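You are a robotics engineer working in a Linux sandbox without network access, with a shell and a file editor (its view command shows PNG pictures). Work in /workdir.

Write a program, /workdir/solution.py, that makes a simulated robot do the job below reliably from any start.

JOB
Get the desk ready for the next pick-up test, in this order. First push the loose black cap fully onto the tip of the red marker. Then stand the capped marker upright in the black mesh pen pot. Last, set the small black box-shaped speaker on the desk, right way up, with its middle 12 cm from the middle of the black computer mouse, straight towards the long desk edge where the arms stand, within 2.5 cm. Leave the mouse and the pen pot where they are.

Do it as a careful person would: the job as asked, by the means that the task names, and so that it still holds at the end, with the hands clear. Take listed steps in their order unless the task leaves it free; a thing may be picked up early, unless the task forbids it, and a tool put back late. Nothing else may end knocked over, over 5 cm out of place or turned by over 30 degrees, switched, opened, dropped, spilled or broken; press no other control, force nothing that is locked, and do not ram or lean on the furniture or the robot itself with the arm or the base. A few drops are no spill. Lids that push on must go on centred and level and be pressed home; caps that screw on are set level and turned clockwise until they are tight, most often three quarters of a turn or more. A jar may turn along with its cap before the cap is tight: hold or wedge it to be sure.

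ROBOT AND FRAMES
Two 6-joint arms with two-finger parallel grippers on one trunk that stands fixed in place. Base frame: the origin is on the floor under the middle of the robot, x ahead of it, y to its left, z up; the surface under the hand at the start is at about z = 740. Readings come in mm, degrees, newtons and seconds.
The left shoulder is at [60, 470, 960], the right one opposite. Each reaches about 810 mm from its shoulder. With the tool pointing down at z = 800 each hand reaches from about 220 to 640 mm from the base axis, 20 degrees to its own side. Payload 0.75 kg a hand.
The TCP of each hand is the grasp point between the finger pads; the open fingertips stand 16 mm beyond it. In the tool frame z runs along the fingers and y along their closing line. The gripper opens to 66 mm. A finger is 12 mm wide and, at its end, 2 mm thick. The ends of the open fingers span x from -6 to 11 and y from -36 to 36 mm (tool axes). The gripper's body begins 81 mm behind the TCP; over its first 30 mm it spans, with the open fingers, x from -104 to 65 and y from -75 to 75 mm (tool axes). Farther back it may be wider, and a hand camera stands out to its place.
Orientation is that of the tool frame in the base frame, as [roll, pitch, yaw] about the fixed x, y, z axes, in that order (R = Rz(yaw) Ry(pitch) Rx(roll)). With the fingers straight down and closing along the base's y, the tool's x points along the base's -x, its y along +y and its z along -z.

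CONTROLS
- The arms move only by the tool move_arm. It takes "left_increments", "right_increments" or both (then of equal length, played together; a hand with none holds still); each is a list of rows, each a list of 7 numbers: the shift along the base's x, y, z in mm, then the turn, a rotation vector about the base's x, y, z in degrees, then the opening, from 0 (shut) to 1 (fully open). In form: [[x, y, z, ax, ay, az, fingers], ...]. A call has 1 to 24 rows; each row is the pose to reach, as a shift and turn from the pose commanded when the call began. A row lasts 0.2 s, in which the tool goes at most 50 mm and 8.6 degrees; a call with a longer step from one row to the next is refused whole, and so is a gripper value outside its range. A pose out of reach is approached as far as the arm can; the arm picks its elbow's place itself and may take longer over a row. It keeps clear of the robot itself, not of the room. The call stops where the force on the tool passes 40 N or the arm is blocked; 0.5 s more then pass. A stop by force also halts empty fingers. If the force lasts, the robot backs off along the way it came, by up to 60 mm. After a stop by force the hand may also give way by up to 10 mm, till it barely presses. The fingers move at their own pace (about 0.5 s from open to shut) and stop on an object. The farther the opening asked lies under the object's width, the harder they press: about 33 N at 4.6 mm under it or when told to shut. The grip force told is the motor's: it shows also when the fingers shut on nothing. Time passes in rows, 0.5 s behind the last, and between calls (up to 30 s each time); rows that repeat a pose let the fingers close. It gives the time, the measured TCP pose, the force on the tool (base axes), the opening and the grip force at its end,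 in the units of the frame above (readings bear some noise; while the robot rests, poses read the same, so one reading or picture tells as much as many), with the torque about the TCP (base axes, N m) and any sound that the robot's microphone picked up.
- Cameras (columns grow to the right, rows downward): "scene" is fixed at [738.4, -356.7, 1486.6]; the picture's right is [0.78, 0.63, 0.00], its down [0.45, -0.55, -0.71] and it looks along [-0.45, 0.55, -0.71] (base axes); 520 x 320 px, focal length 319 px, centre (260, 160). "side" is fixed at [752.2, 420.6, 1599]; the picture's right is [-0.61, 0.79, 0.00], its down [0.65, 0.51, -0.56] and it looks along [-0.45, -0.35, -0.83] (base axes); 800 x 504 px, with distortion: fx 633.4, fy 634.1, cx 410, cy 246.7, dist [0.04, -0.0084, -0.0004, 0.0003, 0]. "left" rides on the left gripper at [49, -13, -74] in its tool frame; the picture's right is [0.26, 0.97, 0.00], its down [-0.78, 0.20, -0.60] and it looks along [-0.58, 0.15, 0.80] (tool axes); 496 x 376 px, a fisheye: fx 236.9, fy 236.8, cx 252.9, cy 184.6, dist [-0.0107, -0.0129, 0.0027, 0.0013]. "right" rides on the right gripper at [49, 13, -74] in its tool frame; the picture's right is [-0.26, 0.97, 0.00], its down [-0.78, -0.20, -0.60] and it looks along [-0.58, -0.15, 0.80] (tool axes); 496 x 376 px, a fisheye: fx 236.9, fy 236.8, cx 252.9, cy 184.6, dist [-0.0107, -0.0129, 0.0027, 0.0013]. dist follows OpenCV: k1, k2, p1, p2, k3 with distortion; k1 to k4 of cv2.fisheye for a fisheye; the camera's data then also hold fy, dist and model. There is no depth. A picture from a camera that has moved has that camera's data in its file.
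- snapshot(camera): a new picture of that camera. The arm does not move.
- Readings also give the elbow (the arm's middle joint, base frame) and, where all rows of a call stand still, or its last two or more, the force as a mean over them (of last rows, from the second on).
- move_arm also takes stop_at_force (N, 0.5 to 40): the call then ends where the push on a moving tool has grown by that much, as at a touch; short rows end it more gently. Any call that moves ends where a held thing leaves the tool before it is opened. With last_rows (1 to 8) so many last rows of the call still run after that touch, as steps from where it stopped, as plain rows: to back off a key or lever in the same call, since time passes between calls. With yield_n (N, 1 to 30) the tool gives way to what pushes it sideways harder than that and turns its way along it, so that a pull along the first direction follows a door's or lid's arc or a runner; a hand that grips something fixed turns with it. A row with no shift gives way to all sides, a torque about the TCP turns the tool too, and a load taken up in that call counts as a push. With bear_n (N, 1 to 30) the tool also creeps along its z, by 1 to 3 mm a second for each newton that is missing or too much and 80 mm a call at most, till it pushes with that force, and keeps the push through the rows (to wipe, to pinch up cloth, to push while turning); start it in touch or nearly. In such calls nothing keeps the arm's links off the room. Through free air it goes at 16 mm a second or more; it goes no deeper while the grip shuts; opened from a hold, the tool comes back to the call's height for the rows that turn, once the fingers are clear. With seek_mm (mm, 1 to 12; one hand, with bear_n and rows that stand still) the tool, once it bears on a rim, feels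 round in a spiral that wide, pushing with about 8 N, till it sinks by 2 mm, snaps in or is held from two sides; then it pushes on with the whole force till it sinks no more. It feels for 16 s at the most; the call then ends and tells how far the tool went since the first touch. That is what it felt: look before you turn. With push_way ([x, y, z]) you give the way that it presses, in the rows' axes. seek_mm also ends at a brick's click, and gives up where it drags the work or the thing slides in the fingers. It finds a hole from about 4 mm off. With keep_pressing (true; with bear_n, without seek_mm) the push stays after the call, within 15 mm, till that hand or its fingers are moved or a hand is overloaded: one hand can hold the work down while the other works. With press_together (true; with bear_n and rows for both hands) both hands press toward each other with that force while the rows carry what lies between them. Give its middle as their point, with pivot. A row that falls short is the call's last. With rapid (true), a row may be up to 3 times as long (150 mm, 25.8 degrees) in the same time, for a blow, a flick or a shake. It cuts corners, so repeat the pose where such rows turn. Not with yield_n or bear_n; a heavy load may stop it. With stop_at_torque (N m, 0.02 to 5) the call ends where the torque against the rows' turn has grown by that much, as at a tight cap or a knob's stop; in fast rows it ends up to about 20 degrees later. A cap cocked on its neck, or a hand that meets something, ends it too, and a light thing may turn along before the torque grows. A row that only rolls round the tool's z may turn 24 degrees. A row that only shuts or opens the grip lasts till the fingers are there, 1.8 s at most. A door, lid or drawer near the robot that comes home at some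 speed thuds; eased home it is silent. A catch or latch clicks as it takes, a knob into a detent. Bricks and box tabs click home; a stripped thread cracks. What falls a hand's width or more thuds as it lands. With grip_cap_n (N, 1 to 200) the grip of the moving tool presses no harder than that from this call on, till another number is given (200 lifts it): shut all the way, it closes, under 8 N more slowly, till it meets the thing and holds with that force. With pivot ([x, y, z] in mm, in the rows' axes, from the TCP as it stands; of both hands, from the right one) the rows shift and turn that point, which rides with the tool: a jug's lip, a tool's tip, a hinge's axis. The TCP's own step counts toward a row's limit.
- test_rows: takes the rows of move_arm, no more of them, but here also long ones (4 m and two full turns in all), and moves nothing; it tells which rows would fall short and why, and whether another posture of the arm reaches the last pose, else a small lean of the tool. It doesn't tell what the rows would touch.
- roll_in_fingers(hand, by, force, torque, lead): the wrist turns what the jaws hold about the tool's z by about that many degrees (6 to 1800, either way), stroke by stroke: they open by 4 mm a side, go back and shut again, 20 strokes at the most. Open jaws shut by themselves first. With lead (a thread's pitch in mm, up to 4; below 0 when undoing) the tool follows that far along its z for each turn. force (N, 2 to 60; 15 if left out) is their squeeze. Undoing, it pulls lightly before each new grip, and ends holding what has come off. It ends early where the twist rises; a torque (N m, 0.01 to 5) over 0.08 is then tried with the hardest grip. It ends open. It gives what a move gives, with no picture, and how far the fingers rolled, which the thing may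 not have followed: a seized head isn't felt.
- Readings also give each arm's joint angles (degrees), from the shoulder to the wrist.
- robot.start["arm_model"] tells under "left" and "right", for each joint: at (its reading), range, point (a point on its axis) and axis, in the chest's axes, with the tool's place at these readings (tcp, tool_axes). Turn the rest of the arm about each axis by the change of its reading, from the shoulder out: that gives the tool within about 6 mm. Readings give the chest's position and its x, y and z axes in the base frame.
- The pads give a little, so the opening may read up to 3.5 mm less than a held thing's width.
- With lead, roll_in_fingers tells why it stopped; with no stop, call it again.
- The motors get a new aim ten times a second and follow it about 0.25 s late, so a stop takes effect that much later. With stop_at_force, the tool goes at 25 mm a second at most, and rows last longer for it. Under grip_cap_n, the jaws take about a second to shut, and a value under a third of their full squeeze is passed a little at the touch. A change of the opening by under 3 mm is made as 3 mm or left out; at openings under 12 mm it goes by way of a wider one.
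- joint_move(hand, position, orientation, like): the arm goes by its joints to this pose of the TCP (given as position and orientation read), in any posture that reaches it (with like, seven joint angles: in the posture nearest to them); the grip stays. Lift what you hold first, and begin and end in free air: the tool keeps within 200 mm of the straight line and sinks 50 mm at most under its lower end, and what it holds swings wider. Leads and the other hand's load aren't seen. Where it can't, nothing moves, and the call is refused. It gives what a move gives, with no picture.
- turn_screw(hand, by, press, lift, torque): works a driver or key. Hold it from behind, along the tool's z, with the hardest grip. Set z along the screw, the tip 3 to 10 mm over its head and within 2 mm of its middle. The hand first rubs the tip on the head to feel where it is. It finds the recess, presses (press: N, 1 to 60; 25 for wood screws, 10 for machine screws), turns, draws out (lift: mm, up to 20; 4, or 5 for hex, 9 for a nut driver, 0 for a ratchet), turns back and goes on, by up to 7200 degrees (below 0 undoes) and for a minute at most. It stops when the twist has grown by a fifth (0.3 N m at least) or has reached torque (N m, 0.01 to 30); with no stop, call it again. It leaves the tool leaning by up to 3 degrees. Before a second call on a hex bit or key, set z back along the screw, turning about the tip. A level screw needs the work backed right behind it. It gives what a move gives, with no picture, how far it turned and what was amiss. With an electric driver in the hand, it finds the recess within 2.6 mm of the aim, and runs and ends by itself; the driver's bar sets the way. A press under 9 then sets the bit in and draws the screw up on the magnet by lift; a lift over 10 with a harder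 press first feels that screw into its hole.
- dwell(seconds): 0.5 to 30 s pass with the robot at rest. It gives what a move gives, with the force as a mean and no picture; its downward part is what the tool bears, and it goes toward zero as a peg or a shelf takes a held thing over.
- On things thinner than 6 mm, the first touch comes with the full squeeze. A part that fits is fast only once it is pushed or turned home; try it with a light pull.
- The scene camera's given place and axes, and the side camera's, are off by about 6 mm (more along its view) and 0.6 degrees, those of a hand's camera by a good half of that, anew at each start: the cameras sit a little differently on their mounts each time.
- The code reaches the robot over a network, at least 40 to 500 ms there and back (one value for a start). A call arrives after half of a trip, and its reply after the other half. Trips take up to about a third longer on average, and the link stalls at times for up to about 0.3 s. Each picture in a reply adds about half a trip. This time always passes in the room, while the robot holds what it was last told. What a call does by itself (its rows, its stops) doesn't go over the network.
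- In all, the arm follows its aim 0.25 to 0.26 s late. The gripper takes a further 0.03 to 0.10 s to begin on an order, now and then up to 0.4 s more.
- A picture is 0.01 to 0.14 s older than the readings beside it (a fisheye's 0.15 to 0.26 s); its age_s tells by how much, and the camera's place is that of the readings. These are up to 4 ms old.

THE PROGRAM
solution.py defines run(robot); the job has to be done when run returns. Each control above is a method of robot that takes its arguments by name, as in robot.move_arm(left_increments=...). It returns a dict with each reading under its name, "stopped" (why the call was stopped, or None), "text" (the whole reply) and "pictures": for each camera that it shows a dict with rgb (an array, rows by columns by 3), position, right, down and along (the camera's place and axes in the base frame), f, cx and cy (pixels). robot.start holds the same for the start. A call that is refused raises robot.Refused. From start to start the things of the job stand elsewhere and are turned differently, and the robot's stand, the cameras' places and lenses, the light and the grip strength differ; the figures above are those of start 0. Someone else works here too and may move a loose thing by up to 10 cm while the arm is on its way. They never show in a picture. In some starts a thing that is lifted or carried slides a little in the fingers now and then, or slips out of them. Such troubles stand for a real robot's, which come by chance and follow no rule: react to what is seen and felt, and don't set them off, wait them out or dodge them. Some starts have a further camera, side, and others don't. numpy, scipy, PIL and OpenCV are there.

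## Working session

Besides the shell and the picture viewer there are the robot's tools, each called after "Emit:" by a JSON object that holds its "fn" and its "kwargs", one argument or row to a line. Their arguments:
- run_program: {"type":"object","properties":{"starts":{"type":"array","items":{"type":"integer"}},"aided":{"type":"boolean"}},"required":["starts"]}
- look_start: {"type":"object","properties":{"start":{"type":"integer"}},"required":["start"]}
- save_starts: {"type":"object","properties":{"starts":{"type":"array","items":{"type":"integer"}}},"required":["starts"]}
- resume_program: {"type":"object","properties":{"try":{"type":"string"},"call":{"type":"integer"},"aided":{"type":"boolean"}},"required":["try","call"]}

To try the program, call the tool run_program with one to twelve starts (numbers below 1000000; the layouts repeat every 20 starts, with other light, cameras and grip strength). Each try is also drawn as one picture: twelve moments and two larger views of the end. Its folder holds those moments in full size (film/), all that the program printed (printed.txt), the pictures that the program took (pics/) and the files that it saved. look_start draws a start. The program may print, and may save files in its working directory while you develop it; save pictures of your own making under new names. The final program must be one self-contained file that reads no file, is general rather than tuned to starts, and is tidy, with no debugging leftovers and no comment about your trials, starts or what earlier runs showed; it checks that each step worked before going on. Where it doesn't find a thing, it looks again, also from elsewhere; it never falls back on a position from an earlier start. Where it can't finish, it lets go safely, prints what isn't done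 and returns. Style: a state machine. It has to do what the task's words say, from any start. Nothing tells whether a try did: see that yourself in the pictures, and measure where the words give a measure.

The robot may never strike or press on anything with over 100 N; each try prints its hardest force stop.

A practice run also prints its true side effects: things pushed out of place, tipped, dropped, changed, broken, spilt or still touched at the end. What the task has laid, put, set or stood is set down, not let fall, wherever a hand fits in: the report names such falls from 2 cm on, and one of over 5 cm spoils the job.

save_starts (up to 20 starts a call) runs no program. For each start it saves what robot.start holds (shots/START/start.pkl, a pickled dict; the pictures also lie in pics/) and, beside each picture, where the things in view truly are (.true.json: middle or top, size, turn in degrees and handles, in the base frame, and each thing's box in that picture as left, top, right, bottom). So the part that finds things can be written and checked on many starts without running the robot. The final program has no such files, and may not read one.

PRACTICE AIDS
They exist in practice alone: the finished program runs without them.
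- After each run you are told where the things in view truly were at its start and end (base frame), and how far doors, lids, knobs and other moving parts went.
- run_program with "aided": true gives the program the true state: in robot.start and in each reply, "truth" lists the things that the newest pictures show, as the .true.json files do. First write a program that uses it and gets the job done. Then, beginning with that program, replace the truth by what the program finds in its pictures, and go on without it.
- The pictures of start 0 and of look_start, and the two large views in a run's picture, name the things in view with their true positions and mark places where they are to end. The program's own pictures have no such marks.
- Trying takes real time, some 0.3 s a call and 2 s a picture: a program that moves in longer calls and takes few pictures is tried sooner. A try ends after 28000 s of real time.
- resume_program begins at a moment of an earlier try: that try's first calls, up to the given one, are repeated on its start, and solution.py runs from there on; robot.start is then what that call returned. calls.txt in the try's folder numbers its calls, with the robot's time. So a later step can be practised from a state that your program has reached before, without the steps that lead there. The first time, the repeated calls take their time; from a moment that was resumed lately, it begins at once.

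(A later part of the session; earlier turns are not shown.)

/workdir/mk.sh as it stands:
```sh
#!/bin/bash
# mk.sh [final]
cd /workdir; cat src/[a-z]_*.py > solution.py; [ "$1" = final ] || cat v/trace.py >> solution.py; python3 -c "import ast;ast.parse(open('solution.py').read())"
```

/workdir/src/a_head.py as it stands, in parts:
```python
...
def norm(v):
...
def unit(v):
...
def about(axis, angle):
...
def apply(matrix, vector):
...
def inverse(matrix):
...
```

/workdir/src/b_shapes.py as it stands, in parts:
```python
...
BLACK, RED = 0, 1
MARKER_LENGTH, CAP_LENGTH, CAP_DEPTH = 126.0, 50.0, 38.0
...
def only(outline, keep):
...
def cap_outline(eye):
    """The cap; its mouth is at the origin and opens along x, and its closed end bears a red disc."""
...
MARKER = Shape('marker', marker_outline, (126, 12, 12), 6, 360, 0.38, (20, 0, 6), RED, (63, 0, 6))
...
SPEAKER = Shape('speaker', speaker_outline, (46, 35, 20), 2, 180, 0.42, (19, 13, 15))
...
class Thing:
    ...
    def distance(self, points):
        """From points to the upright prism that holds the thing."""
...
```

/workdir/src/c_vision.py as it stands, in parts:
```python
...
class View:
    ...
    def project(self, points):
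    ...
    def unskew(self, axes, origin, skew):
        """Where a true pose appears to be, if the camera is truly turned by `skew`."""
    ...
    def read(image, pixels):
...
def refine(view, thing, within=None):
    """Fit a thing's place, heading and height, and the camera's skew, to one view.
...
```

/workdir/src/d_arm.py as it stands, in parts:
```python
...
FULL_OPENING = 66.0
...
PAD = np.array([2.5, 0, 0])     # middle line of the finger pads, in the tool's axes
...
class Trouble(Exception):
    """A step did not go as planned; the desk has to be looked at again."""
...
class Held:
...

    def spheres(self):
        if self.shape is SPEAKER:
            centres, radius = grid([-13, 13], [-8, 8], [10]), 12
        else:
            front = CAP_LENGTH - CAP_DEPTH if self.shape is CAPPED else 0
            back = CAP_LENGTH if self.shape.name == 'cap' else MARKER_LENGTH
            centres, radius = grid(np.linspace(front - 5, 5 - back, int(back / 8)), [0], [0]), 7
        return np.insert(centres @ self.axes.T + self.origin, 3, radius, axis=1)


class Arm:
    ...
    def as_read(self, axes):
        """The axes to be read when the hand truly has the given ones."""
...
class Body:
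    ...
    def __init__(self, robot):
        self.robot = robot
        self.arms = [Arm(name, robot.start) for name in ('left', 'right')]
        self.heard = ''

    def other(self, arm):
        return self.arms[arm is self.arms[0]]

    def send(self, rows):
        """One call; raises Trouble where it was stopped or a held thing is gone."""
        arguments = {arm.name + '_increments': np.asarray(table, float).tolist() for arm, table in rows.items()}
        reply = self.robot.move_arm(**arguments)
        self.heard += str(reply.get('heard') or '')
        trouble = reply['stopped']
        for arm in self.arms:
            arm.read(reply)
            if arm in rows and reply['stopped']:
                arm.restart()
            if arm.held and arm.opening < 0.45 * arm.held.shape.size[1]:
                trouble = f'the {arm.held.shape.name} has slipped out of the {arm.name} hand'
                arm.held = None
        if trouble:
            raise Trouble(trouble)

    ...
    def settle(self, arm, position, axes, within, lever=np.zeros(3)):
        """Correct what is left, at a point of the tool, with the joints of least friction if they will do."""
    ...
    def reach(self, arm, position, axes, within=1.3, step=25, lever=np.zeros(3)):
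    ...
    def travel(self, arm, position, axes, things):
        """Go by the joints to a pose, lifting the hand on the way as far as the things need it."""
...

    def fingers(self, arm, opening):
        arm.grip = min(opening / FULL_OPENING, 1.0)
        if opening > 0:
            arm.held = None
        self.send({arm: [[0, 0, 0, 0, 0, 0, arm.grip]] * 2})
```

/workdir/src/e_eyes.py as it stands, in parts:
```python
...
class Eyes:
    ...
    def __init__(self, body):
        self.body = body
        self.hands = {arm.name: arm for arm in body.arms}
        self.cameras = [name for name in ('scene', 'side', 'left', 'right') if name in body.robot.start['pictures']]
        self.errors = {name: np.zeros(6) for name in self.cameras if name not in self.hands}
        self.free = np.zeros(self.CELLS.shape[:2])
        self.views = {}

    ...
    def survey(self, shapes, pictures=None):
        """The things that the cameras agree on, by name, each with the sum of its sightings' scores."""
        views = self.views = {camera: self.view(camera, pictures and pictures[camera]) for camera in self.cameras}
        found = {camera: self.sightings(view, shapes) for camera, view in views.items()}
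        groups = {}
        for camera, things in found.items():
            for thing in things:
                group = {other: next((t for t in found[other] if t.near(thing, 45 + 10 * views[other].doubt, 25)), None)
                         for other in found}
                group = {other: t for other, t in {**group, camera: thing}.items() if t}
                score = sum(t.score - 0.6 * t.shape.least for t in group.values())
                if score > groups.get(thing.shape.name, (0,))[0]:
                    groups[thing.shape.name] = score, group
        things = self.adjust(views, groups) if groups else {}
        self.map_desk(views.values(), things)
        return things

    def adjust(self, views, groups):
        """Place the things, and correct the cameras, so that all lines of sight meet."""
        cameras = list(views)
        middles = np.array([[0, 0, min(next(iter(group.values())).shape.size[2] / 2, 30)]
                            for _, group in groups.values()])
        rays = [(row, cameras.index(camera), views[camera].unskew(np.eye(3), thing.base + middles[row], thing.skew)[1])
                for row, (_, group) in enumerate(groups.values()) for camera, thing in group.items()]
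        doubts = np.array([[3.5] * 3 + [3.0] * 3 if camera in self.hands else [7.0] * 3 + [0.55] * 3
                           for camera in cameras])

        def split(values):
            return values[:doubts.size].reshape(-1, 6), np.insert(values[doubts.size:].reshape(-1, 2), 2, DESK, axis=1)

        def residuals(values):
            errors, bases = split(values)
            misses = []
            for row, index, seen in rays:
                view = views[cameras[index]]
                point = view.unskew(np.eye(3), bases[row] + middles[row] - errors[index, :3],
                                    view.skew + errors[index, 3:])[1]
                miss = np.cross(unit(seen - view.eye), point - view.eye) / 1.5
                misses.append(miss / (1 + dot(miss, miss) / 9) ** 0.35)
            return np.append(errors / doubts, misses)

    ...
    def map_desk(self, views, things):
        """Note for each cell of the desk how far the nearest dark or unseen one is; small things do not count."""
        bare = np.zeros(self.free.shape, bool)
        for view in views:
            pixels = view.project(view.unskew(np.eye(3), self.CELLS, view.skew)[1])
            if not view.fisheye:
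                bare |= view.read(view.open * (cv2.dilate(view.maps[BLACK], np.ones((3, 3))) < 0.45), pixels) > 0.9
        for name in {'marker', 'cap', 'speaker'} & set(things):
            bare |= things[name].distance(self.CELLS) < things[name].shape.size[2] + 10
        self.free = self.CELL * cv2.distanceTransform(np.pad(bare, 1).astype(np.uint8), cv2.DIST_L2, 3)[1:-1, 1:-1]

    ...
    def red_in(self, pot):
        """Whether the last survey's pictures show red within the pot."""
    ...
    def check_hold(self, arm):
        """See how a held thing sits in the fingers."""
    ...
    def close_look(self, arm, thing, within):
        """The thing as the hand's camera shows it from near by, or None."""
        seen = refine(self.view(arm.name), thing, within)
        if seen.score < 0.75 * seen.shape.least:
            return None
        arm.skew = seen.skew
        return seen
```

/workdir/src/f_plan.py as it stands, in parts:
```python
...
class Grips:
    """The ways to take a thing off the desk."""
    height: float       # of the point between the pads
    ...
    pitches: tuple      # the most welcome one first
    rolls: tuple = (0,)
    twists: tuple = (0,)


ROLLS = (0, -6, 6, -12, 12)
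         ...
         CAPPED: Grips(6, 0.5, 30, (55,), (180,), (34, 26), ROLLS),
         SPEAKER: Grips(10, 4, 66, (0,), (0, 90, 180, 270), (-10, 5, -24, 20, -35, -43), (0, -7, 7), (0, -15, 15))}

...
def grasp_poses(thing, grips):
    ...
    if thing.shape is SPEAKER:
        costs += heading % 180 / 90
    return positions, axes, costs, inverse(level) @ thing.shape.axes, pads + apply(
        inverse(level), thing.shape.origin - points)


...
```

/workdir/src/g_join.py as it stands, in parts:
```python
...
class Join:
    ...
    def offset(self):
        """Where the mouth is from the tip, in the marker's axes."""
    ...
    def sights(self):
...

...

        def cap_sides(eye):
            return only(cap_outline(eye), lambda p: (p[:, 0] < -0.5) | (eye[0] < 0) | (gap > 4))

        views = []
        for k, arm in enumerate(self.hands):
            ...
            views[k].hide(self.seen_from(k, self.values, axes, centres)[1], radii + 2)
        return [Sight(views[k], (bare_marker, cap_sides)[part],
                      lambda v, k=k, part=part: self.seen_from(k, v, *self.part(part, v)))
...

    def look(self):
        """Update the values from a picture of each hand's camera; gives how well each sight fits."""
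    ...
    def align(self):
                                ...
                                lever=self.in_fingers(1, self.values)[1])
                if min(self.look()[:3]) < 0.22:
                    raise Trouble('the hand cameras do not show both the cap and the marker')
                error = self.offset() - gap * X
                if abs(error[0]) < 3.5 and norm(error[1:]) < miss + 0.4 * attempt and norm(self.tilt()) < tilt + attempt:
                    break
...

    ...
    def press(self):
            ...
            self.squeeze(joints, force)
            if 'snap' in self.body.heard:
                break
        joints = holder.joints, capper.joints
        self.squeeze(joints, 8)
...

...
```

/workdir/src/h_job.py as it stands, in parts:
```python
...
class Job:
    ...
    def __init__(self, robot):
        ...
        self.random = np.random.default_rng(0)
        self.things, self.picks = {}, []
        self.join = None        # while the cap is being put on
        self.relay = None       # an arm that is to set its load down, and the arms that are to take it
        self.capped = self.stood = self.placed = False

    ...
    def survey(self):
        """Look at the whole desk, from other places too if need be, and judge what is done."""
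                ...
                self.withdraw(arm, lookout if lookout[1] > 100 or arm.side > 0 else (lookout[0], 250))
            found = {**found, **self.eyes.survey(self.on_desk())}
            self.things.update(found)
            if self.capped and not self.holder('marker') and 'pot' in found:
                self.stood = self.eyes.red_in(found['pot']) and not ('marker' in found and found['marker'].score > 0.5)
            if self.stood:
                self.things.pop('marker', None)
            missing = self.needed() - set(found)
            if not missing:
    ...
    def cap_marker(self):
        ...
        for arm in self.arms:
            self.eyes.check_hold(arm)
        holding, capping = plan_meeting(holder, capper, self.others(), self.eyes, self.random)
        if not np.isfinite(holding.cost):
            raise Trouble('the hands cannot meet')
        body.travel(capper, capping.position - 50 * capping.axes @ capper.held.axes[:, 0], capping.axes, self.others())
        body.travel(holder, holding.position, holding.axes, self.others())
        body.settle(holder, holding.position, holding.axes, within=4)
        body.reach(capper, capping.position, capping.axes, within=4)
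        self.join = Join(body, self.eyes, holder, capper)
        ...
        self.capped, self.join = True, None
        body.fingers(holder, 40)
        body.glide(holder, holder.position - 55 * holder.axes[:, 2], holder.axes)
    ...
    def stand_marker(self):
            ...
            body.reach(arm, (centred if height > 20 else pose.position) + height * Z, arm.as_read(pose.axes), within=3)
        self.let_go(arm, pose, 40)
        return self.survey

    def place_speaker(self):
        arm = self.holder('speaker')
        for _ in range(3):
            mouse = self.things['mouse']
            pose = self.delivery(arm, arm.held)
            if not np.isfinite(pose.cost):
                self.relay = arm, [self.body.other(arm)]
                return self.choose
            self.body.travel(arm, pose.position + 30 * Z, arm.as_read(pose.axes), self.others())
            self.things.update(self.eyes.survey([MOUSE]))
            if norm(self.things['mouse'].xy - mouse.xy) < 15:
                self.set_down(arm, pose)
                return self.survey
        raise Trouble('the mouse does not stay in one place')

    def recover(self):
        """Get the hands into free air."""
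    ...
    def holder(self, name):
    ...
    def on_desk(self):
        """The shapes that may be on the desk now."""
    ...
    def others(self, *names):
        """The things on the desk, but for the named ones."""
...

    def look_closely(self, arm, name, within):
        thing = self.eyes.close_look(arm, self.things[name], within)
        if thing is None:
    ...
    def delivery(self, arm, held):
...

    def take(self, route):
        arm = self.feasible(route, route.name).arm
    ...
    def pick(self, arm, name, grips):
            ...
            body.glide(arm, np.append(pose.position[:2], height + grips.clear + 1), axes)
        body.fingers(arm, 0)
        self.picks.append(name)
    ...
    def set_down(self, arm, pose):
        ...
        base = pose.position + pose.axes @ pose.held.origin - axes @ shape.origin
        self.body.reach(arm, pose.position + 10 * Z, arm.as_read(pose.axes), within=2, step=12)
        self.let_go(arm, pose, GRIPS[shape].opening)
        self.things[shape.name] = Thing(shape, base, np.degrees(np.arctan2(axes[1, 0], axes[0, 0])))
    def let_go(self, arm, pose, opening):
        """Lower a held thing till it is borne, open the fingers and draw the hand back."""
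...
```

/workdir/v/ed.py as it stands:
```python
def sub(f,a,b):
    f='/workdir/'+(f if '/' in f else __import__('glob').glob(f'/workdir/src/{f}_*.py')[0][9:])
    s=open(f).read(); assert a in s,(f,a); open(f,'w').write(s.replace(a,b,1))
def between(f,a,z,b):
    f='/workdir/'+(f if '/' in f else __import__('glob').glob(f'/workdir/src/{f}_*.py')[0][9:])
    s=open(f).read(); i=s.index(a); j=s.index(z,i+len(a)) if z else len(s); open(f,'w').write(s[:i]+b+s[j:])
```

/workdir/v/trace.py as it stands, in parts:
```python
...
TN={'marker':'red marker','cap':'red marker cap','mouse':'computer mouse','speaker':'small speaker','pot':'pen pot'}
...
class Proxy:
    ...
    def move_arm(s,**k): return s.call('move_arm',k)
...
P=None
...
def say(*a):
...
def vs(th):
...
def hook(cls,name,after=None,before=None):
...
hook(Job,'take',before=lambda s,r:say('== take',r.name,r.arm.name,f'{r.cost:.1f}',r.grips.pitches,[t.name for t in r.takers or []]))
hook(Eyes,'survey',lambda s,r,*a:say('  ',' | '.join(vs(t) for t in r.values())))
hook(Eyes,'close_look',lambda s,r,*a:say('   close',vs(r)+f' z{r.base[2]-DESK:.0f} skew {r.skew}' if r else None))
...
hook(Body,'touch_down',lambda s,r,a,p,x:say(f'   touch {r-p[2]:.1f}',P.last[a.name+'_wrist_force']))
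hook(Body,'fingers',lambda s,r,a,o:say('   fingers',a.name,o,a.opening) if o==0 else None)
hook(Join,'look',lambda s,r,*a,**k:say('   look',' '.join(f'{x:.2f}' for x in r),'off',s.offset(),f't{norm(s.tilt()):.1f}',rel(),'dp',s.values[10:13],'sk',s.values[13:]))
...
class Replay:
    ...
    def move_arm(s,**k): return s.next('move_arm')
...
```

View /workdir/v/a.png

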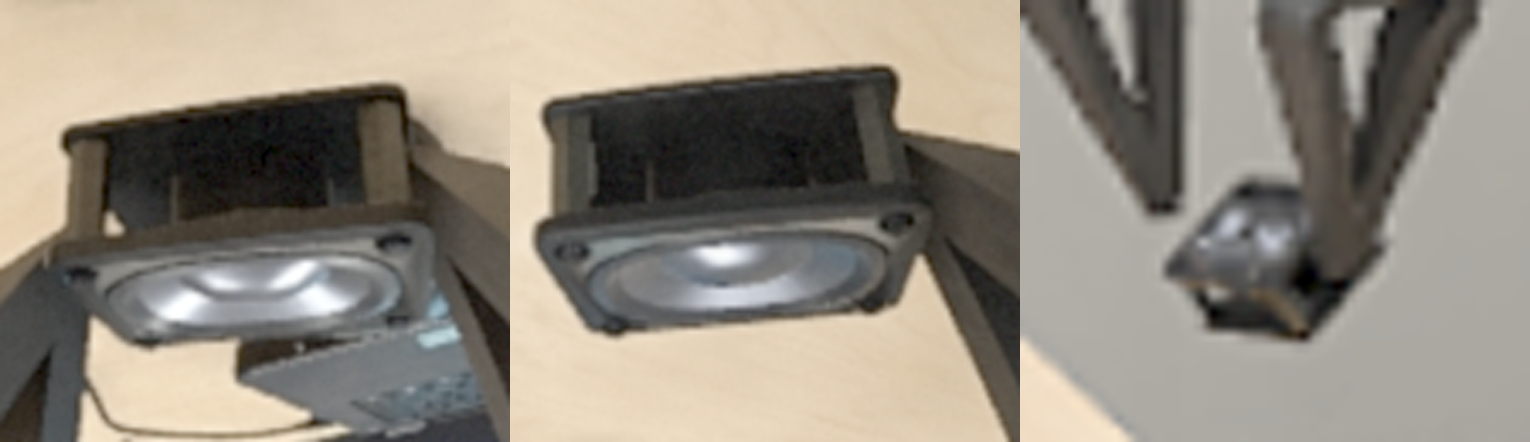

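```bash
cd /workdir; cat > /tmp/e.py <<'EOF'
exec(open('v/ed.py').read())
# cap roll
sub('f','''    return positions, axes, costs, inverse(level) @ thing.shape.axes, pads + apply(
        inverse(level), thing.shape.origin - points)
''','''    rest = about(Z, heading * (thing.shape.period == 0)) @ thing.shape.axes     # a round thing faces the hand
    return positions, axes, costs, inverse(level) @ rest, pads + apply(inverse(level), thing.shape.origin - points)
''')
sub('f','''    rolls: tuple = (0,)
    twists: tuple = (0,)
''','''    rolls: tuple = (0,)
    twists: tuple = (0,)
    force: float = 200  # the most that the fingers may press with
''')
sub('f','''(-10, 5, -24, 20, -35, -43), (0, -7, 7), (0, -15, 15))}''','''(-10, 5, -24, 20, -35, -43), (0, -7, 7), (0, -15, 15),
                        force=10)}''')
sub('d','def send(self, rows):','def send(self, rows, **options):')
sub('d','''        reply = self.robot.move_arm(**arguments)
''','''        reply = self.robot.move_arm(**arguments, **options)
        self.moves += 1
''')
sub('d',"        self.heard = ''\n\n    def other","        self.heard, self.moves = '', 0\n\n    def other")
sub('d','''    def fingers(self, arm, opening):
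        arm.grip = min(opening / FULL_OPENING, 1.0)
        if opening > 0:
            arm.held = None
        self.send({arm: [[0, 0, 0, 0, 0, 0, arm.grip]] * 2})
''','''    def open(self, arm, opening):
        arm.grip, arm.held = min(opening / FULL_OPENING, 1.0), None
        self.send({arm: [[0, 0, 0, 0, 0, 0, arm.grip]] * 2})

    def shut(self, arm, force):
        arm.grip = 0.0
        self.send({arm: np.zeros((6, 7))}, grip_cap_n=force)
''')
s=open('src/h_job.py').read()
s=s.replace('body.fingers(arm, 0)','body.shut(arm, grips.force)').replace('body.fingers(','body.open(')
open('src/h_job.py','w').write(s)
sub('v/trace.py',"hook(Body,'fingers',lambda s,r,a,o:say('   fingers',a.name,o,a.opening) if o==0 else None)","hook(Body,'shut',lambda s,r,a,o:say('   shut',a.name,a.opening,P.last[a.name+'_grip_force']))")
# join
between('g','        def cap_sides(eye):','        views = []','''        def bare_cap(eye):
            """Without the part of the mouth's rim that the marker's neck covers."""
            depth = 4 - gap if eye[0] > 0 else -1
            neck = np.interp(depth, [-1, 0, 20], [0, 2.5, 6])
            return only(cap_outline(eye), lambda p: (p[:, 0] < -0.5) | (abs(p @ unit(np.cross(X, eye))) >= neck))

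''')
sub('g','(bare_marker, cap_sides)','(bare_marker, bare_cap)')
sub('g','''                if min(self.look()[:3]) < 0.22:
''','''                scores = self.look()
                if min(scores[:3]) < 0.22 or (gap < 0 and scores[3] < 0.1):
''')
sub('g','''            if 'snap' in self.body.heard:
                break
''','''            if 'snap' in self.body.heard or self.offset()[0] < -3 - CAP_DEPTH or norm(self.offset()[1:]) > 6:
                break
''')
sub('g','''        self.look()
        if self.offset()[0] > (4 if 'snap' in self.body.heard else 0.5) - CAP_DEPTH:
''','''        self.look()
        short = self.offset() + CAP_DEPTH * X
        if short[0] > (4 if 'snap' in self.body.heard else 0.5) or norm(short[1:]) > 4:
''')
# eyes
sub('e',"        self.free = np.zeros(self.CELLS.shape[:2])\n","        self.bare = np.zeros(self.CELLS.shape[:2], bool)\n        self.free = np.zeros(self.bare.shape)\n")
between('e','        bare = np.zeros(self.free.shape, bool)','        self.free = self.CELL *','''        seen, light = np.zeros((2, *self.bare.shape), bool)
        for view in views:
            if not view.fisheye:
                pixels = view.project(view.unskew(np.eye(3), self.CELLS, view.skew)[1])
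                seen |= view.read(view.open, pixels) > 0.9
                light |= view.read(view.open * (cv2.dilate(view.maps[BLACK], np.ones((3, 3))) < 0.45), pixels) > 0.9
        for name in {'marker', 'cap', 'speaker'} & set(things):
            light |= things[name].distance(self.CELLS) < things[name].shape.size[2] + 10
        self.bare = light | (self.bare & ~seen)
''')
sub('e',"self.free = self.CELL * cv2.distanceTransform(np.pad(bare, 1).astype(np.uint8), cv2.DIST_L2, 3)[1:-1, 1:-1]","self.free = self.CELL * cv2.distanceTransform(np.uint8(np.pad(self.bare, 1)), cv2.DIST_L2, 3)[1:-1, 1:-1]")
sub('e',"                if score > groups.get(thing.shape.name, (0,))[0]:","                if score > groups.get(thing.shape.name, (0.4 * thing.shape.least + 0.17,))[0]:")
sub('e','''            return np.append(errors / doubts, misses)''','''            return np.append((known + errors) / doubts, misses)''')
sub('e','''                           for camera in cameras])
''','''                           for camera in cameras])
        known = np.array([self.errors.get(camera, np.zeros(6)) for camera in cameras])
''')
sub('e','''        """The thing as the hand's camera shows it from near by, or None."""
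        seen = refine(self.view(arm.name), thing, within)''','''        """The thing as the hand's camera showed it in the last survey, from near by, or None."""
        seen = refine(self.views[arm.name], thing, within)''')
# job
sub('h','''        self.things, self.picks = {}, []
''','''        self.things, self.picks = {}, []
        self.looked = 0         # the number of moves made when the desk was last seen
''')
sub('h','''            found = {**found, **self.eyes.survey(self.on_desk())}
            self.things.update(found)
            if self.capped and not self.holder('marker') and 'pot' in found:
                self.stood = self.eyes.red_in(found['pot']) and not ('marker' in found and found['marker'].score > 0.5)
''','''            found = {**found, **self.eyes.survey(self.on_desk())}
            self.things.update(found)
            self.looked = self.body.moves
            if self.capped and not self.holder('marker') and 'pot' in found:
                lying = 'marker' in found and found['marker'].score > 0.7
                self.stood = self.eyes.red_in(found['pot']) and (self.stood or not lying)
''')
sub('h','''    def look_closely(self, arm, name, within):
''','''    def glance(self):
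        """Make sure that nobody has moved a thing while the hands were on their way."""
        if self.looked < self.body.moves:
            self.looked = self.body.moves
            found = self.eyes.survey([thing.shape for thing in self.things.values()])
            moved = {name: thing for name, thing in found.items() if 25 < norm(thing.xy - self.things[name].xy) < 140}
            self.things.update(moved)
            if moved:
                raise Trouble('moved meanwhile: ' + ', '.join(moved))

    def look_closely(self, arm, name, within):
        self.glance()
''')
s=open('src/h_job.py').read()
import re
s=re.sub(r'(?:self\.)?body\.travel\((.*), self\.others\(\)\)',r'self.travel(\1)',s)
open('src/h_job.py','w').write(s)
sub('h','''    def take(self, route):''','''    def travel(self, arm, position, axes):
        self.glance()
        self.body.travel(arm, position, axes, self.others())

    def take(self, route):''')
sub('h','''        body.settle(holder, holding.position, holding.axes, within=4)
''','''        self.glance()
        body.settle(holder, holding.position, holding.axes, within=4)
''')
sub('h','''        self.let_go(arm, pose, 40)
''','''        self.let_go(arm, pose, 40)
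        self.stood = True
''')
between('h','''        arm = self.holder('speaker')
        for _ in range(3):''','    def recover(self):','''        arm = self.holder('speaker')
        pose = self.delivery(arm, arm.held)
        if not np.isfinite(pose.cost):
            self.relay = arm, [self.body.other(arm)]
            return self.choose
        self.set_down(arm, pose)
        return self.survey

''')
sub('h','''            self.travel(arm, pose.position + 25 * Z, arm.as_read(pose.axes))
            self.set_down(arm, pose)
''','''            self.set_down(arm, pose)
''')
sub('h','''        self.body.reach(arm, pose.position + 10 * Z, arm.as_read(pose.axes), within=2, step=12)
''','''        self.travel(arm, pose.position + 28 * Z, arm.as_read(pose.axes))
        self.glance()
        self.body.reach(arm, pose.position + 10 * Z, arm.as_read(pose.axes), within=2, step=12)
''')
sub('h','''            self.eyes.check_hold(arm)
        holding, capping''','''            self.eyes.check_hold(arm)
            if not arm.held.fit_for_capping():
                self.relay = arm, [arm]
                return self.choose
        holding, capping''')
sub('d','''    def spheres(self):
        if self.shape is SPEAKER:''','''    def fit_for_capping(self):
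        """Whether the marker or the cap still points out of the fingers, and is held at a good place."""
        behind = (self.origin - PAD - 12 * Z) @ self.axes[:, 0]
        least, most = (CAP_DEPTH + 6, 75) if self.shape is MARKER else (18, CAP_LENGTH - 3)
        return least < behind < most and self.axes[2, 0] > 0.1

    def spheres(self):
        if self.shape is SPEAKER:''')
sub('v/trace.py',"hook(Eyes,'survey',lambda s,r,*a:say('  ',' | '.join(vs(t) for t in r.values())))","""def vs2(th):
    t=P.T.get(TN[th.shape.name]); return f'{th.shape.name[:3]} {th.score:.2f} e{norm(th.xy-t["centre"][:2]):.0f}' if t else vs(th)
hook(Eyes,'survey',lambda s,r,*a:say('   seen',' | '.join((vs if len(P.log)<2 else vs2)(t) for t in r.values())))""")
EOF
python3 /tmp/e.py && ./mk.sh && grep -n "travel(" src/h_job.py | cut -c1-150; python3 v/t5.py | sed 's/\[[^]]*\] 0\..s//' | cut -c1-230
```

```text
123:        self.travel(capper, capping.position - 50 * capping.axes @ capper.held.axes[:, 0], capping.axes)
124:        self.travel(holder, holding.position, holding.axes)
147:        self.travel(arm, pose.position + 125 * Z - 120 * outward + 40 * np.cross(Z, outward), pose.axes)
255:    def travel(self, arm, position, axes):
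257:        self.body.travel(arm, position, axes, self.others())
274:        self.travel(arm, pose.back(100), arm.as_read(pose.axes))
309:        self.travel(arm, pose.position + 28 * Z, arm.as_read(pose.axes))
342:            self.travel(arm, position, axes)
0 mar r 4.4 p28  | w2.9 | cap l 0.9 p-35  | meet 2.4 [403.  71. 852.]  | spe l 1.4 p-24  0s
1 mar l 7.7 p28  | w2.9 | cap r 2.8 p-35  | meet 2.3 [325.  73. 853.]  | spe l 4.3 p-35  0s
2 mar r 2.8 p28  | w2.9 | cap l 0.6 p-28  | meet 2.4 [355.  75. 906.]  | spe l 1.9 p-24  0s
3 mar r 0.2 p28  | w2.9 | cap l 0.9 p-35  | meet 2.5 [373.  63. 883.]  | spe l 11.4 p* ->r | [1.2 [410. -30.] -100] | spe r 0.1 p-10  0s
4 mar l 9.7 p* ->r | [15.1 [320. -90.] -60] | mar r 0.3 p20  | w2.9 | cap l 0.9 p-35  | meet 2.3 [400.  32. 904.]  | spe l 2.3 p-35  0s
5 mar r 0.3 p28  | w2.9 | cap l 2.5 p-42  | meet 2.5 [400. -90. 862.]  | spe r 7.1 p-35  0s
6 mar r 1.8 p28  | w2.9 | cap l 0.4 p-35  | meet 2.3 [346.  92. 878.]  | spe l 4.3 p-43  0s
7 mar r 0.2 p28  | w2.9 | cap l 0.9 p-35  | meet 2.4 [348.  70. 890.]  | spe l 2.3 p-24  0s
8 mar r 1.1 p28  | w2.9 | cap l 2.3 p-42  | meet 2.4 [392.  94. 862.]  | spe l 4.0 p-43  0s
9 mar r 0.3 p28  | w2.9 | cap l 2.4 p-42  | meet 2.6 [403. -94. 873.]  | spe r 8.4 p-43  0s
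10 mar r 1.9 p12  | w3.1 | cap l 2.4 p-42  | meet 2.4 [262. 101. 932.]  | spe r 6.9 p-43  0s
11 mar r 0.2 p28  | w2.9 | cap l 0.9 p-35  | meet 2.6 [356.  91. 903.]  | spe r 5.5 p-24  0s
12 mar r 0.2 p28  | w2.9 | cap l 2.5 p-42  | meet 2.7 [265. 119. 970.]  | spe l 5.2 p-43  0s
13 mar r 4.3 p28  | w2.9 | cap l 0.9 p-35  | meet 2.1 [351. -28. 883.]  | spe l 8.8 p-43  0s
14 mar l 1.8 p28  | w2.9 | cap r 0.7 p-35  | meet 2.4 [386.  80. 904.]  | spe r 5.4 p-43  0s
15 mar r 0.7 p28  | w2.9 | cap l 0.9 p-35  | meet 2.5 [268. 106. 957.]  | spe l 6.5 p-43  0s
16 mar r 4.3 p28  | w2.9 | cap l 2.3 p-42  | meet 2.3 [403. -76. 847.]  | spe r 3.0 p-35  0s
17 mar r 0.2 p28  | w2.9 | cap l 2.5 p-42  | meet 2.7 [406. -90. 868.]  | spe l 12.6 p* ->r | [1.4 [410. -60.] -20] | spe r 0.1 p-10  0s
18 mar r 14.8 p* ->l | [9.3 [ 290. -150.] -100] | mar l 3.6 p28  | w2.9 | cap r 2.8 p-28  | meet 2.4 [432.   2. 934.]  | spe l 5.7 p-35  0s
19 mar r 1.1 p28  | w2.9 | cap l 2.2 p-42  | meet 2.4 [340. -56. 903.]  | spe l 7.7 p-43  0s
```

Emit:
{"fn": "run_program", "kwargs": {
  "starts": [1,2,5,7,8,9],
  "aided": true
}}

```text
start 1: the program ran to its end; ended at 470 s after 276 calls; force stops 0; side effects: none; picture: runs/018_start1/film.png
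truly, at the start (base frame, mm): red marker middle [413.0, 0.0, 746.0], turned -90.0 degrees; pen pot middle [437.0, 79.0, 789.0], turned 167.0 degrees; small speaker middle [646.0, 113.0, 750.0], turned 170.0 degrees; desk top [595.0, -350.0, 740.0], turned -90.0 degrees; computer mouse middle [505.0, -84.0, 760.0], turned -89.0 degrees; mouse mat middle [520.0, 320.0, 742.0], turned -87.0 degrees; red marker cap middle [500.0, -20.0, 765.0], turned -90.0 degrees; main mouse button middle [531.0, -71.0, 763.0], turned to -0.0 degrees (shut 0.0, open 2.0); menu mouse button middle [535.0, -96.0, 762.0], turned to -0.0 degrees (shut 0.0, open 2.0); scroll wheel middle [536.0, -83.0, 761.0], turned to -0.0 degrees (shut 0.0, open 360.0)
truly, at the end (base frame, mm): red marker middle [430.0, 54.0, 807.0], turned -109.0 degrees; pen pot middle [437.0, 76.0, 789.0], turned 167.0 degrees; small speaker middle [380.0, -96.0, 750.0], turned 165.0 degrees; desk top [595.0, -350.0, 740.0], turned -90.0 degrees; computer mouse middle [505.0, -84.0, 760.0], turned -89.0 degrees; red marker cap middle [427.0, 45.0, 856.0], turned -110.0 degrees; mouse mat middle [520.0, 320.0, 742.0], turned -87.0 degrees; menu mouse button middle [535.0, -96.0, 762.0], turned to -0.0 degrees (shut 0.0, open 2.0); scroll wheel middle [536.0, -83.0, 761.0], turned to -0.0 degrees (shut 0.0, open 360.0); main mouse button middle [531.0, -71.0, 763.0], turned to -0.0 degrees (shut 0.0, open 2.0); small usb plug middle [592.0, -362.0, 772.0], turned -2.0 degrees; board usb socket middle [591.0, -399.0, 772.0], slid to 0.0 (shut 0.0, open 0.0); round power plug middle [645.0, -384.0, 774.0], turned -2.0 degrees; seventh lead plug middle [626.0, -438.0, 785.0], turned -92.0 degrees; eighth lead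 plug middle [619.0, -450.0, 785.0], turned -92.0 degrees; usb cable middle [665.0, -235.0, 747.0]
truly, parts that move: main mouse button turns from 0 (shut) to 2 (open) degrees: -0 at the start, -0 to -0 on the way, -0 at the end; menu mouse button turns from 0 (shut) to 2 (open) degrees: -0 at the start, -0 to -0 on the way, -0 at the end; scroll wheel turns from 0 (shut) to 360 (open) degrees: -0 at the start, -0 to -0 on the way, -0 at the end; board usb socket slides from 0 (shut) to 0 (open) mm: 0 at the start, 0 to 0 on the way, 0 at the end; forward arrow key slides from 0 (shut) to 2 (open) mm: -0 at the start, -0 to -0 on the way, -0 at the end; board power socket slides from 0 (shut) to 0 (open) mm: 0 at the start, 0 to 0 on the way, 0 at the end; down arrow key slides from 0 (shut) to 2 (open) mm: -0 at the start, -0 to -0 on the way, -0 at the end; back arrow key slides from 0 (shut) to 2 (open) mm: -0 at the start, -0 to -0 on the way, -0 at the end
The desk is ready.
277 calls, picks ['marker', 'cap', 'speaker', 'speaker'] pecks 4

start 2: the program ran to its end; ended at 386 s after 243 calls; force stops 0; side effects: none; picture: runs/018_start2/film.png
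truly, at the start (base frame, mm): red marker middle [413.0, 50.0, 746.0], turned -90.0 degrees; pen pot middle [408.0, 158.0, 789.0], turned -68.0 degrees; small speaker middle [608.0, 171.0, 750.0], turned 144.0 degrees; desk top [595.0, -300.0, 740.0], turned -90.0 degrees; computer mouse middle [468.0, -105.0, 760.0], turned -89.0 degrees; main mouse button middle [494.0, -92.0, 763.0], turned to -0.0 degrees (shut 0.0, open 2.0); scroll wheel middle [499.0, -104.0, 761.0], turned to -0.0 degrees (shut 0.0, open 360.0); menu mouse button middle [498.0, -117.0, 762.0], turned to -0.0 degrees (shut 0.0, open 2.0); red marker cap middle [500.0, 30.0, 765.0], turned -90.0 degrees; small usb plug middle [592.0, -312.0, 772.0], turned -2.0 degrees; usb cable middle [665.0, -185.0, 747.0]; mouse mat middle [520.0, 370.0, 742.0], turned -87.0 degrees; board usb socket middle [591.0, -349.0, 772.0], slid to 0.0 (shut 0.0, open 0.0)
truly, at the end (base frame, mm): red marker middle [390.0, 135.0, 807.0], turned -117.0 degrees; pen pot middle [404.0, 152.0, 789.0], turned -70.0 degrees; small speaker middle [356.0, -102.0, 750.0], turned 118.0 degrees; desk top [595.0, -300.0, 740.0], turned -90.0 degrees; computer mouse middle [468.0, -105.0, 760.0], turned -89.0 degrees; red marker cap middle [384.0, 124.0, 855.0], turned -48.0 degrees; menu mouse button middle [498.0, -117.0, 762.0], turned to -0.0 degrees (shut 0.0, open 2.0); scroll wheel middle [499.0, -104.0, 761.0], turned to -0.0 degrees (shut 0.0, open 360.0); main mouse button middle [494.0, -92.0, 763.0], turned to -0.0 degrees (shut 0.0, open 2.0); small usb plug middle [592.0, -312.0, 772.0], turned -2.0 degrees; mouse mat middle [520.0, 370.0, 742.0], turned -87.0 degrees; board usb socket middle [591.0, -349.0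, 772.0], slid to 0.0 (shut 0.0, open 0.0); eighth lead plug middle [619.0, -400.0, 785.0], turned -92.0 degrees; seventh lead plug middle [626.0, -388.0, 785.0], turned -92.0 degrees; round power plug middle [645.0, -334.0, 774.0], turned -2.0 degrees; green circuit board middle [626.0, -393.0, 769.0], turned -92.0 degrees
truly, parts that move: main mouse button turns from 0 (shut) to 2 (open) degrees: -0 at the start, -0 to -0 on the way, -0 at the end; scroll wheel turns from 0 (shut) to 360 (open) degrees: -0 at the start, -0 to -0 on the way, -0 at the end; menu mouse button turns from 0 (shut) to 2 (open) degrees: -0 at the start, -0 to -0 on the way, -0 at the end; board usb socket slides from 0 (shut) to 0 (open) mm: 0 at the start, 0 to 0 on the way, 0 at the end; board power socket slides from 0 (shut) to 0 (open) mm: 0 at the start, 0 to 0 on the way, 0 at the end; second alt key slides from 0 (shut) to 2 (open) mm: -0 at the start, -0 to -0 on the way, -0 at the end; second ctrl key slides from 0 (shut) to 2 (open) mm: -0 at the start, -0 to -0 on the way, -0 at the end; space key slides from 0 (shut) to 2 (open) mm: -0 at the start, -0 to -0 on the way, -0 at the end
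fetch_parts: moved meanwhile: marker
The desk is ready.
244 calls, picks ['marker', 'cap', 'speaker'] pecks 1

start 5: the program ran to its end; ended at 2094 s after 1060 calls; force stops 0; side effects: speaker tipped; speaker was dropped, not set down; small speaker was let fall 22 cm into its place; picture: runs/018_start5/film.png
truly, at the start (base frame, mm): red marker middle [413.0, -50.0, 746.0], turned -90.0 degrees; pen pot middle [375.0, 90.0, 789.0], turned -26.0 degrees; small speaker middle [578.0, 1.0, 750.0], turned -27.0 degrees; desk top [595.0, -400.0, 740.0], turned -90.0 degrees; computer mouse middle [640.0, -104.0, 760.0], turned -89.0 degrees; red marker cap middle [500.0, -70.0, 765.0], turned -90.0 degrees; mouse mat middle [520.0, 270.0, 742.0], turned -87.0 degrees
truly, at the end (base frame, mm): red marker middle [367.0, 69.0, 807.0], turned -108.0 degrees; pen pot middle [375.0, 90.0, 789.0], turned -26.0 degrees; small speaker middle [217.0, -410.0, 750.0], turned -106.0 degrees; desk top [595.0, -400.0, 740.0], turned -90.0 degrees; computer mouse middle [640.0, -104.0, 760.0], turned -89.0 degrees; mouse mat middle [520.0, 270.0, 742.0], turned -87.0 degrees; red marker cap middle [363.0, 58.0, 856.0], turned -176.0 degrees; small usb plug middle [592.0, -412.0, 772.0], turned -2.0 degrees; board usb socket middle [591.0, -449.0, 772.0], slid to 0.0 (shut 0.0, open 0.0); first signal lead middle [534.0, -620.0, 779.0]; first lead plug middle [506.0, -626.0, 756.0], turned -70.0 degrees; eighth lead plug middle [618.0, -500.0, 785.0], turned -92.0 degrees; wide tape strip middle [550.0, -576.0, 740.0], turned -90.0 degrees; seventh lead plug middle [626.0, -489.0, 785.0], turned -92.0 degrees; small chip middle [519.0,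 -626.0, 751.0], turned -70.0 degrees; second signal lead middle [535.0, -653.0, 789.0]
truly, parts that move: main mouse button turns from 0 (shut) to 2 (open) degrees: -0 at the start, -0 to -0 on the way, -0 at the end; menu mouse button turns from 0 (shut) to 2 (open) degrees: -0 at the start, -0 to -0 on the way, -0 at the end; scroll wheel turns from 0 (shut) to 360 (open) degrees: -0 at the start, -0 to -0 on the way, -0 at the end; board usb socket slides from 0 (shut) to 0 (open) mm: 0 at the start, 0 to 0 on the way, 0 at the end; second alt key slides from 0 (shut) to 2 (open) mm: -0 at the start, -0 to -0 on the way, -0 at the end; second ctrl key slides from 0 (shut) to 2 (open) mm: -0 at the start, -0 to -0 on the way, -0 at the end; space key slides from 0 (shut) to 2 (open) mm: -0 at the start, -0 to -0 on the way, -0 at the end; board power socket slides from 0 (shut) to 0 (open) mm: 0 at the start, 0 to 0 on the way, 0 at the end
cap_marker: the cap catches on the marker
cap_marker: the cap catches on the marker
cap_marker: the cap catches on the marker
cap_marker: the cap catches on the marker
cap_marker: there is no free way for the right hand
cap_marker: the cap catches on the marker
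survey: moved meanwhile: speaker
survey: not in sight: speaker
survey: not in sight: speaker
survey: not in sight: speaker
survey: not in sight: speaker
survey: not in sight: speaker
survey: not in sight: speaker
survey: not in sight: speaker
Not done: setting the speaker down before the mouse
1061 calls, picks ['marker', 'cap', 'speaker'] pecks 162

start 7: the program ran to its end; ended at 313 s after 197 calls; force stops 0; side effects: none; picture: runs/018_start7/film.png
truly, at the start (base frame, mm): red marker middle [413.0, 0.0, 746.0], turned -90.0 degrees; pen pot middle [355.0, 294.0, 789.0], turned 42.0 degrees; small speaker middle [521.0, 143.0, 750.0], turned 22.0 degrees; desk top [595.0, -350.0, 740.0], turned -90.0 degrees; computer mouse middle [452.0, -123.0, 760.0], turned -89.0 degrees; main mouse button middle [478.0, -110.0, 763.0], turned to -0.0 degrees (shut 0.0, open 2.0); scroll wheel middle [483.0, -122.0, 761.0], turned to -0.0 degrees (shut 0.0, open 360.0); menu mouse button middle [482.0, -135.0, 762.0], turned to -0.0 degrees (shut 0.0, open 2.0); red marker cap middle [500.0, -20.0, 765.0], turned -90.0 degrees; small usb plug middle [592.0, -362.0, 772.0], turned -2.0 degrees; mouse mat middle [520.0, 320.0, 742.0], turned -87.0 degrees; usb cable middle [665.0, -235.0, 747.0]
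truly, at the end (base frame, mm): red marker middle [351.0, 271.0, 807.0], turned -93.0 degrees; pen pot middle [355.0, 294.0, 789.0], turned 42.0 degrees; small speaker middle [338.0, -117.0, 750.0], turned -60.0 degrees; desk top [595.0, -350.0, 740.0], turned -90.0 degrees; computer mouse middle [452.0, -123.0, 760.0], turned -89.0 degrees; red marker cap middle [350.0, 261.0, 856.0], turned -168.0 degrees; menu mouse button middle [482.0, -135.0, 762.0], turned to -0.0 degrees (shut 0.0, open 2.0); scroll wheel middle [483.0, -122.0, 761.0], turned to -0.0 degrees (shut 0.0, open 360.0); main mouse button middle [478.0, -110.0, 763.0], turned to -0.0 degrees (shut 0.0, open 2.0); mouse mat middle [520.0, 320.0, 742.0], turned -87.0 degrees; small usb plug middle [592.0, -362.0, 772.0], turned -2.0 degrees; round power plug middle [645.0, -384.0, 774.0], turned -2.0 degrees; seventh lead plug middle [626.0, -438.0, 785.0], turned -92.0 degrees; eighth lead plug middle [619.0, -450.0, 785.0], turned -92.0 degrees; usb cable middle [665.0, -235.0, 747.0]; board power socket middle [645.0, -400.0, 774.0], slid to 0.0 (shut 0.0, open 0.0)
truly, parts that move: main mouse button turns from 0 (shut) to 2 (open) degrees: -0 at the start, -0 to -0 on the way, -0 at the end; scroll wheel turns from 0 (shut) to 360 (open) degrees: -0 at the start, -0 to -0 on the way, -0 at the end; menu mouse button turns from 0 (shut) to 2 (open) degrees: -0 at the start, -0 to -0 on the way, -0 at the end; space key slides from 0 (shut) to 2 (open) mm: -0 at the start, -0 to -0 on the way, -0 at the end; alt key slides from 0 (shut) to 2 (open) mm: -0 at the start, -0 to -0 on the way, -0 at the end; menu key slides from 0 (shut) to 2 (open) mm: -0 at the start, -0 to -0 on the way, -0 at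 the end; board usb socket slides from 0 (shut) to 0 (open) mm: 0 at the start, 0 to 0 on the way, 0 at the end; second charger bay slides from 0 (shut) to 0 (open) mm: -0 at the start, -0 to -0 on the way, -0 at the end
The desk is ready.
198 calls, picks ['marker', 'cap', 'speaker'] pecks 3

start 8: the program ran to its end; ended at 591 s after 360 calls; force stops 0; side effects: none; picture: runs/018_start8/film.png
truly, at the start (base frame, mm): red marker middle [463.0, 0.0, 746.0], turned -90.0 degrees; pen pot middle [333.0, 244.0, 789.0], turned 53.0 degrees; small speaker middle [600.0, 151.0, 750.0], turned 114.0 degrees; desk top [645.0, -350.0, 740.0], turned -90.0 degrees; computer mouse middle [503.0, -149.0, 760.0], turned -89.0 degrees; main mouse button middle [529.0, -136.0, 763.0], turned to -0.0 degrees (shut 0.0, open 2.0); scroll wheel middle [534.0, -148.0, 761.0], turned to -0.0 degrees (shut 0.0, open 360.0); menu mouse button middle [533.0, -161.0, 762.0], turned to -0.0 degrees (shut 0.0, open 2.0); red marker cap middle [550.0, -20.0, 765.0], turned -90.0 degrees
truly, at the end (base frame, mm): red marker middle [324.0, 223.0, 807.0], turned -112.0 degrees; pen pot middle [333.0, 244.0, 789.0], turned 53.0 degrees; small speaker middle [375.0, -145.0, 750.0], turned -38.0 degrees; desk top [645.0, -350.0, 740.0], turned -90.0 degrees; computer mouse middle [503.0, -149.0, 760.0], turned -89.0 degrees; red marker cap middle [320.0, 214.0, 856.0], turned -178.0 degrees; menu mouse button middle [533.0, -161.0, 762.0], turned to -0.0 degrees (shut 0.0, open 2.0); main mouse button middle [529.0, -136.0, 763.0], turned to -0.0 degrees (shut 0.0, open 2.0); scroll wheel middle [534.0, -148.0, 761.0], turned to -0.0 degrees (shut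 0.0, open 360.0); mouse mat middle [570.0, 320.0, 742.0], turned -87.0 degrees; small usb plug middle [642.0, -362.0, 772.0], turned -2.0 degrees
truly, parts that move: main mouse button turns from 0 (shut) to 2 (open) degrees: -0 at the start, -0 to -0 on the way, -0 at the end; scroll wheel turns from 0 (shut) to 360 (open) degrees: -0 at the start, -0 to -0 on the way, -0 at the end; menu mouse button turns from 0 (shut) to 2 (open) degrees: -0 at the start, -0 to -0 on the way, -0 at the end; second alt key slides from 0 (shut) to 2 (open) mm: -0 at the start, -0 to -0 on the way, -0 at the end; second ctrl key slides from 0 (shut) to 2 (open) mm: -0 at the start, -0 to -0 on the way, -0 at the end; space key slides from 0 (shut) to 2 (open) mm: -0 at the start, -0 to -0 on the way, -0 at the end; full stop key slides from 0 (shut) to 2 (open) mm: -0 at the start, -0 to -0 on the way, -0 at the end; slash key slides from 0 (shut) to 2 (open) mm: -0 at the start, -0 to -0 on the way, -0 at the end
fetch_parts: moved meanwhile: marker
cap_marker: there is no free way for the right hand
survey: moved meanwhile: speaker
The desk is ready.
361 calls, picks ['marker', 'marker', 'cap', 'speaker', 'speaker'] pecks 1

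start 9: the program ran to its end; ended at 321 s after 211 calls; force stops 0; side effects: none; picture: runs/018_start9/film.png
truly, at the start (base frame, mm): red marker middle [413.0, -50.0, 746.0], turned -90.0 degrees; pen pot middle [267.0, 40.0, 789.0], turned 10.0 degrees; small speaker middle [570.0, -69.0, 750.0], turned -155.0 degrees; desk top [595.0, -400.0, 740.0], turned -90.0 degrees; computer mouse middle [617.0, -145.0, 760.0], turned -89.0 degrees; red marker cap middle [500.0, -70.0, 765.0], turned -90.0 degrees; small usb plug middle [592.0, -412.0, 772.0], turned -2.0 degrees; menu mouse button middle [647.0, -157.0, 762.0], turned to -0.0 degrees (shut 0.0, open 2.0); main mouse button middle [643.0, -132.0, 763.0], turned to -0.0 degrees (shut 0.0, open 2.0); scroll wheel middle [648.0, -144.0, 761.0], turned to -0.0 degrees (shut 0.0, open 360.0); usb cable middle [665.0, -285.0, 747.0]
truly, at the end (base frame, mm): red marker middle [257.0, 29.0, 807.0], turned -136.0 degrees; pen pot middle [267.0, 40.0, 789.0], turned 10.0 degrees; small speaker middle [507.0, -148.0, 750.0], turned 153.0 degrees; desk top [595.0, -400.0, 740.0], turned -90.0 degrees; computer mouse middle [617.0, -145.0, 760.0], turned -89.0 degrees; red marker cap middle [257.0, 29.0, 857.0], turned 176.0 degrees; mouse mat middle [520.0, 270.0, 742.0], turned -87.0 degrees; small usb plug middle [592.0, -412.0, 772.0], turned -2.0 degrees; menu mouse button middle [647.0, -157.0, 762.0], turned to -0.0 degrees (shut 0.0, open 2.0); main mouse button middle [643.0, -132.0, 763.0], turned to -0.0 degrees (shut 0.0, open 2.0); usb cable middle [665.0, -285.0, 747.0]; round power plug middle [645.0, -434.0, 774.0], turned -2.0 degrees; board power socket middle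 [645.0, -450.0, 774.0], slid to 0.0 (shut 0.0, open 0.0); seventh lead plug middle [626.0, -488.0, 785.0], turned -92.0 degrees; eighth lead plug middle [619.0, -500.0, 785.0], turned -92.0 degrees
truly, parts that move: menu mouse button turns from 0 (shut) to 2 (open) degrees: -0 at the start, -0 to -0 on the way, -0 at the end; main mouse button turns from 0 (shut) to 2 (open) degrees: -0 at the start, -0 to -0 on the way, -0 at the end; scroll wheel turns from 0 (shut) to 360 (open) degrees: -0 at the start, -0 to -0 on the way, -0 at the end; back arrow key slides from 0 (shut) to 2 (open) mm: -0 at the start, -0 to -0 on the way, -0 at the end; second alt key slides from 0 (shut) to 2 (open) mm: -0 at the start, -0 to -0 on the way, -0 at the end; space key slides from 0 (shut) to 2 (open) mm: -0 at the start, -0 to -0 on the way, -0 at the end; second ctrl key slides from 0 (shut) to 2 (open) mm: -0 at the start, -0 to -0 on the way, -0 at the end; down arrow key slides from 0 (shut) to 2 (open) mm: -0 at the start, -0 to -0 on the way, -0 at the end
The desk is ready.
212 calls, picks ['marker', 'cap', 'speaker'] pecks 12
```

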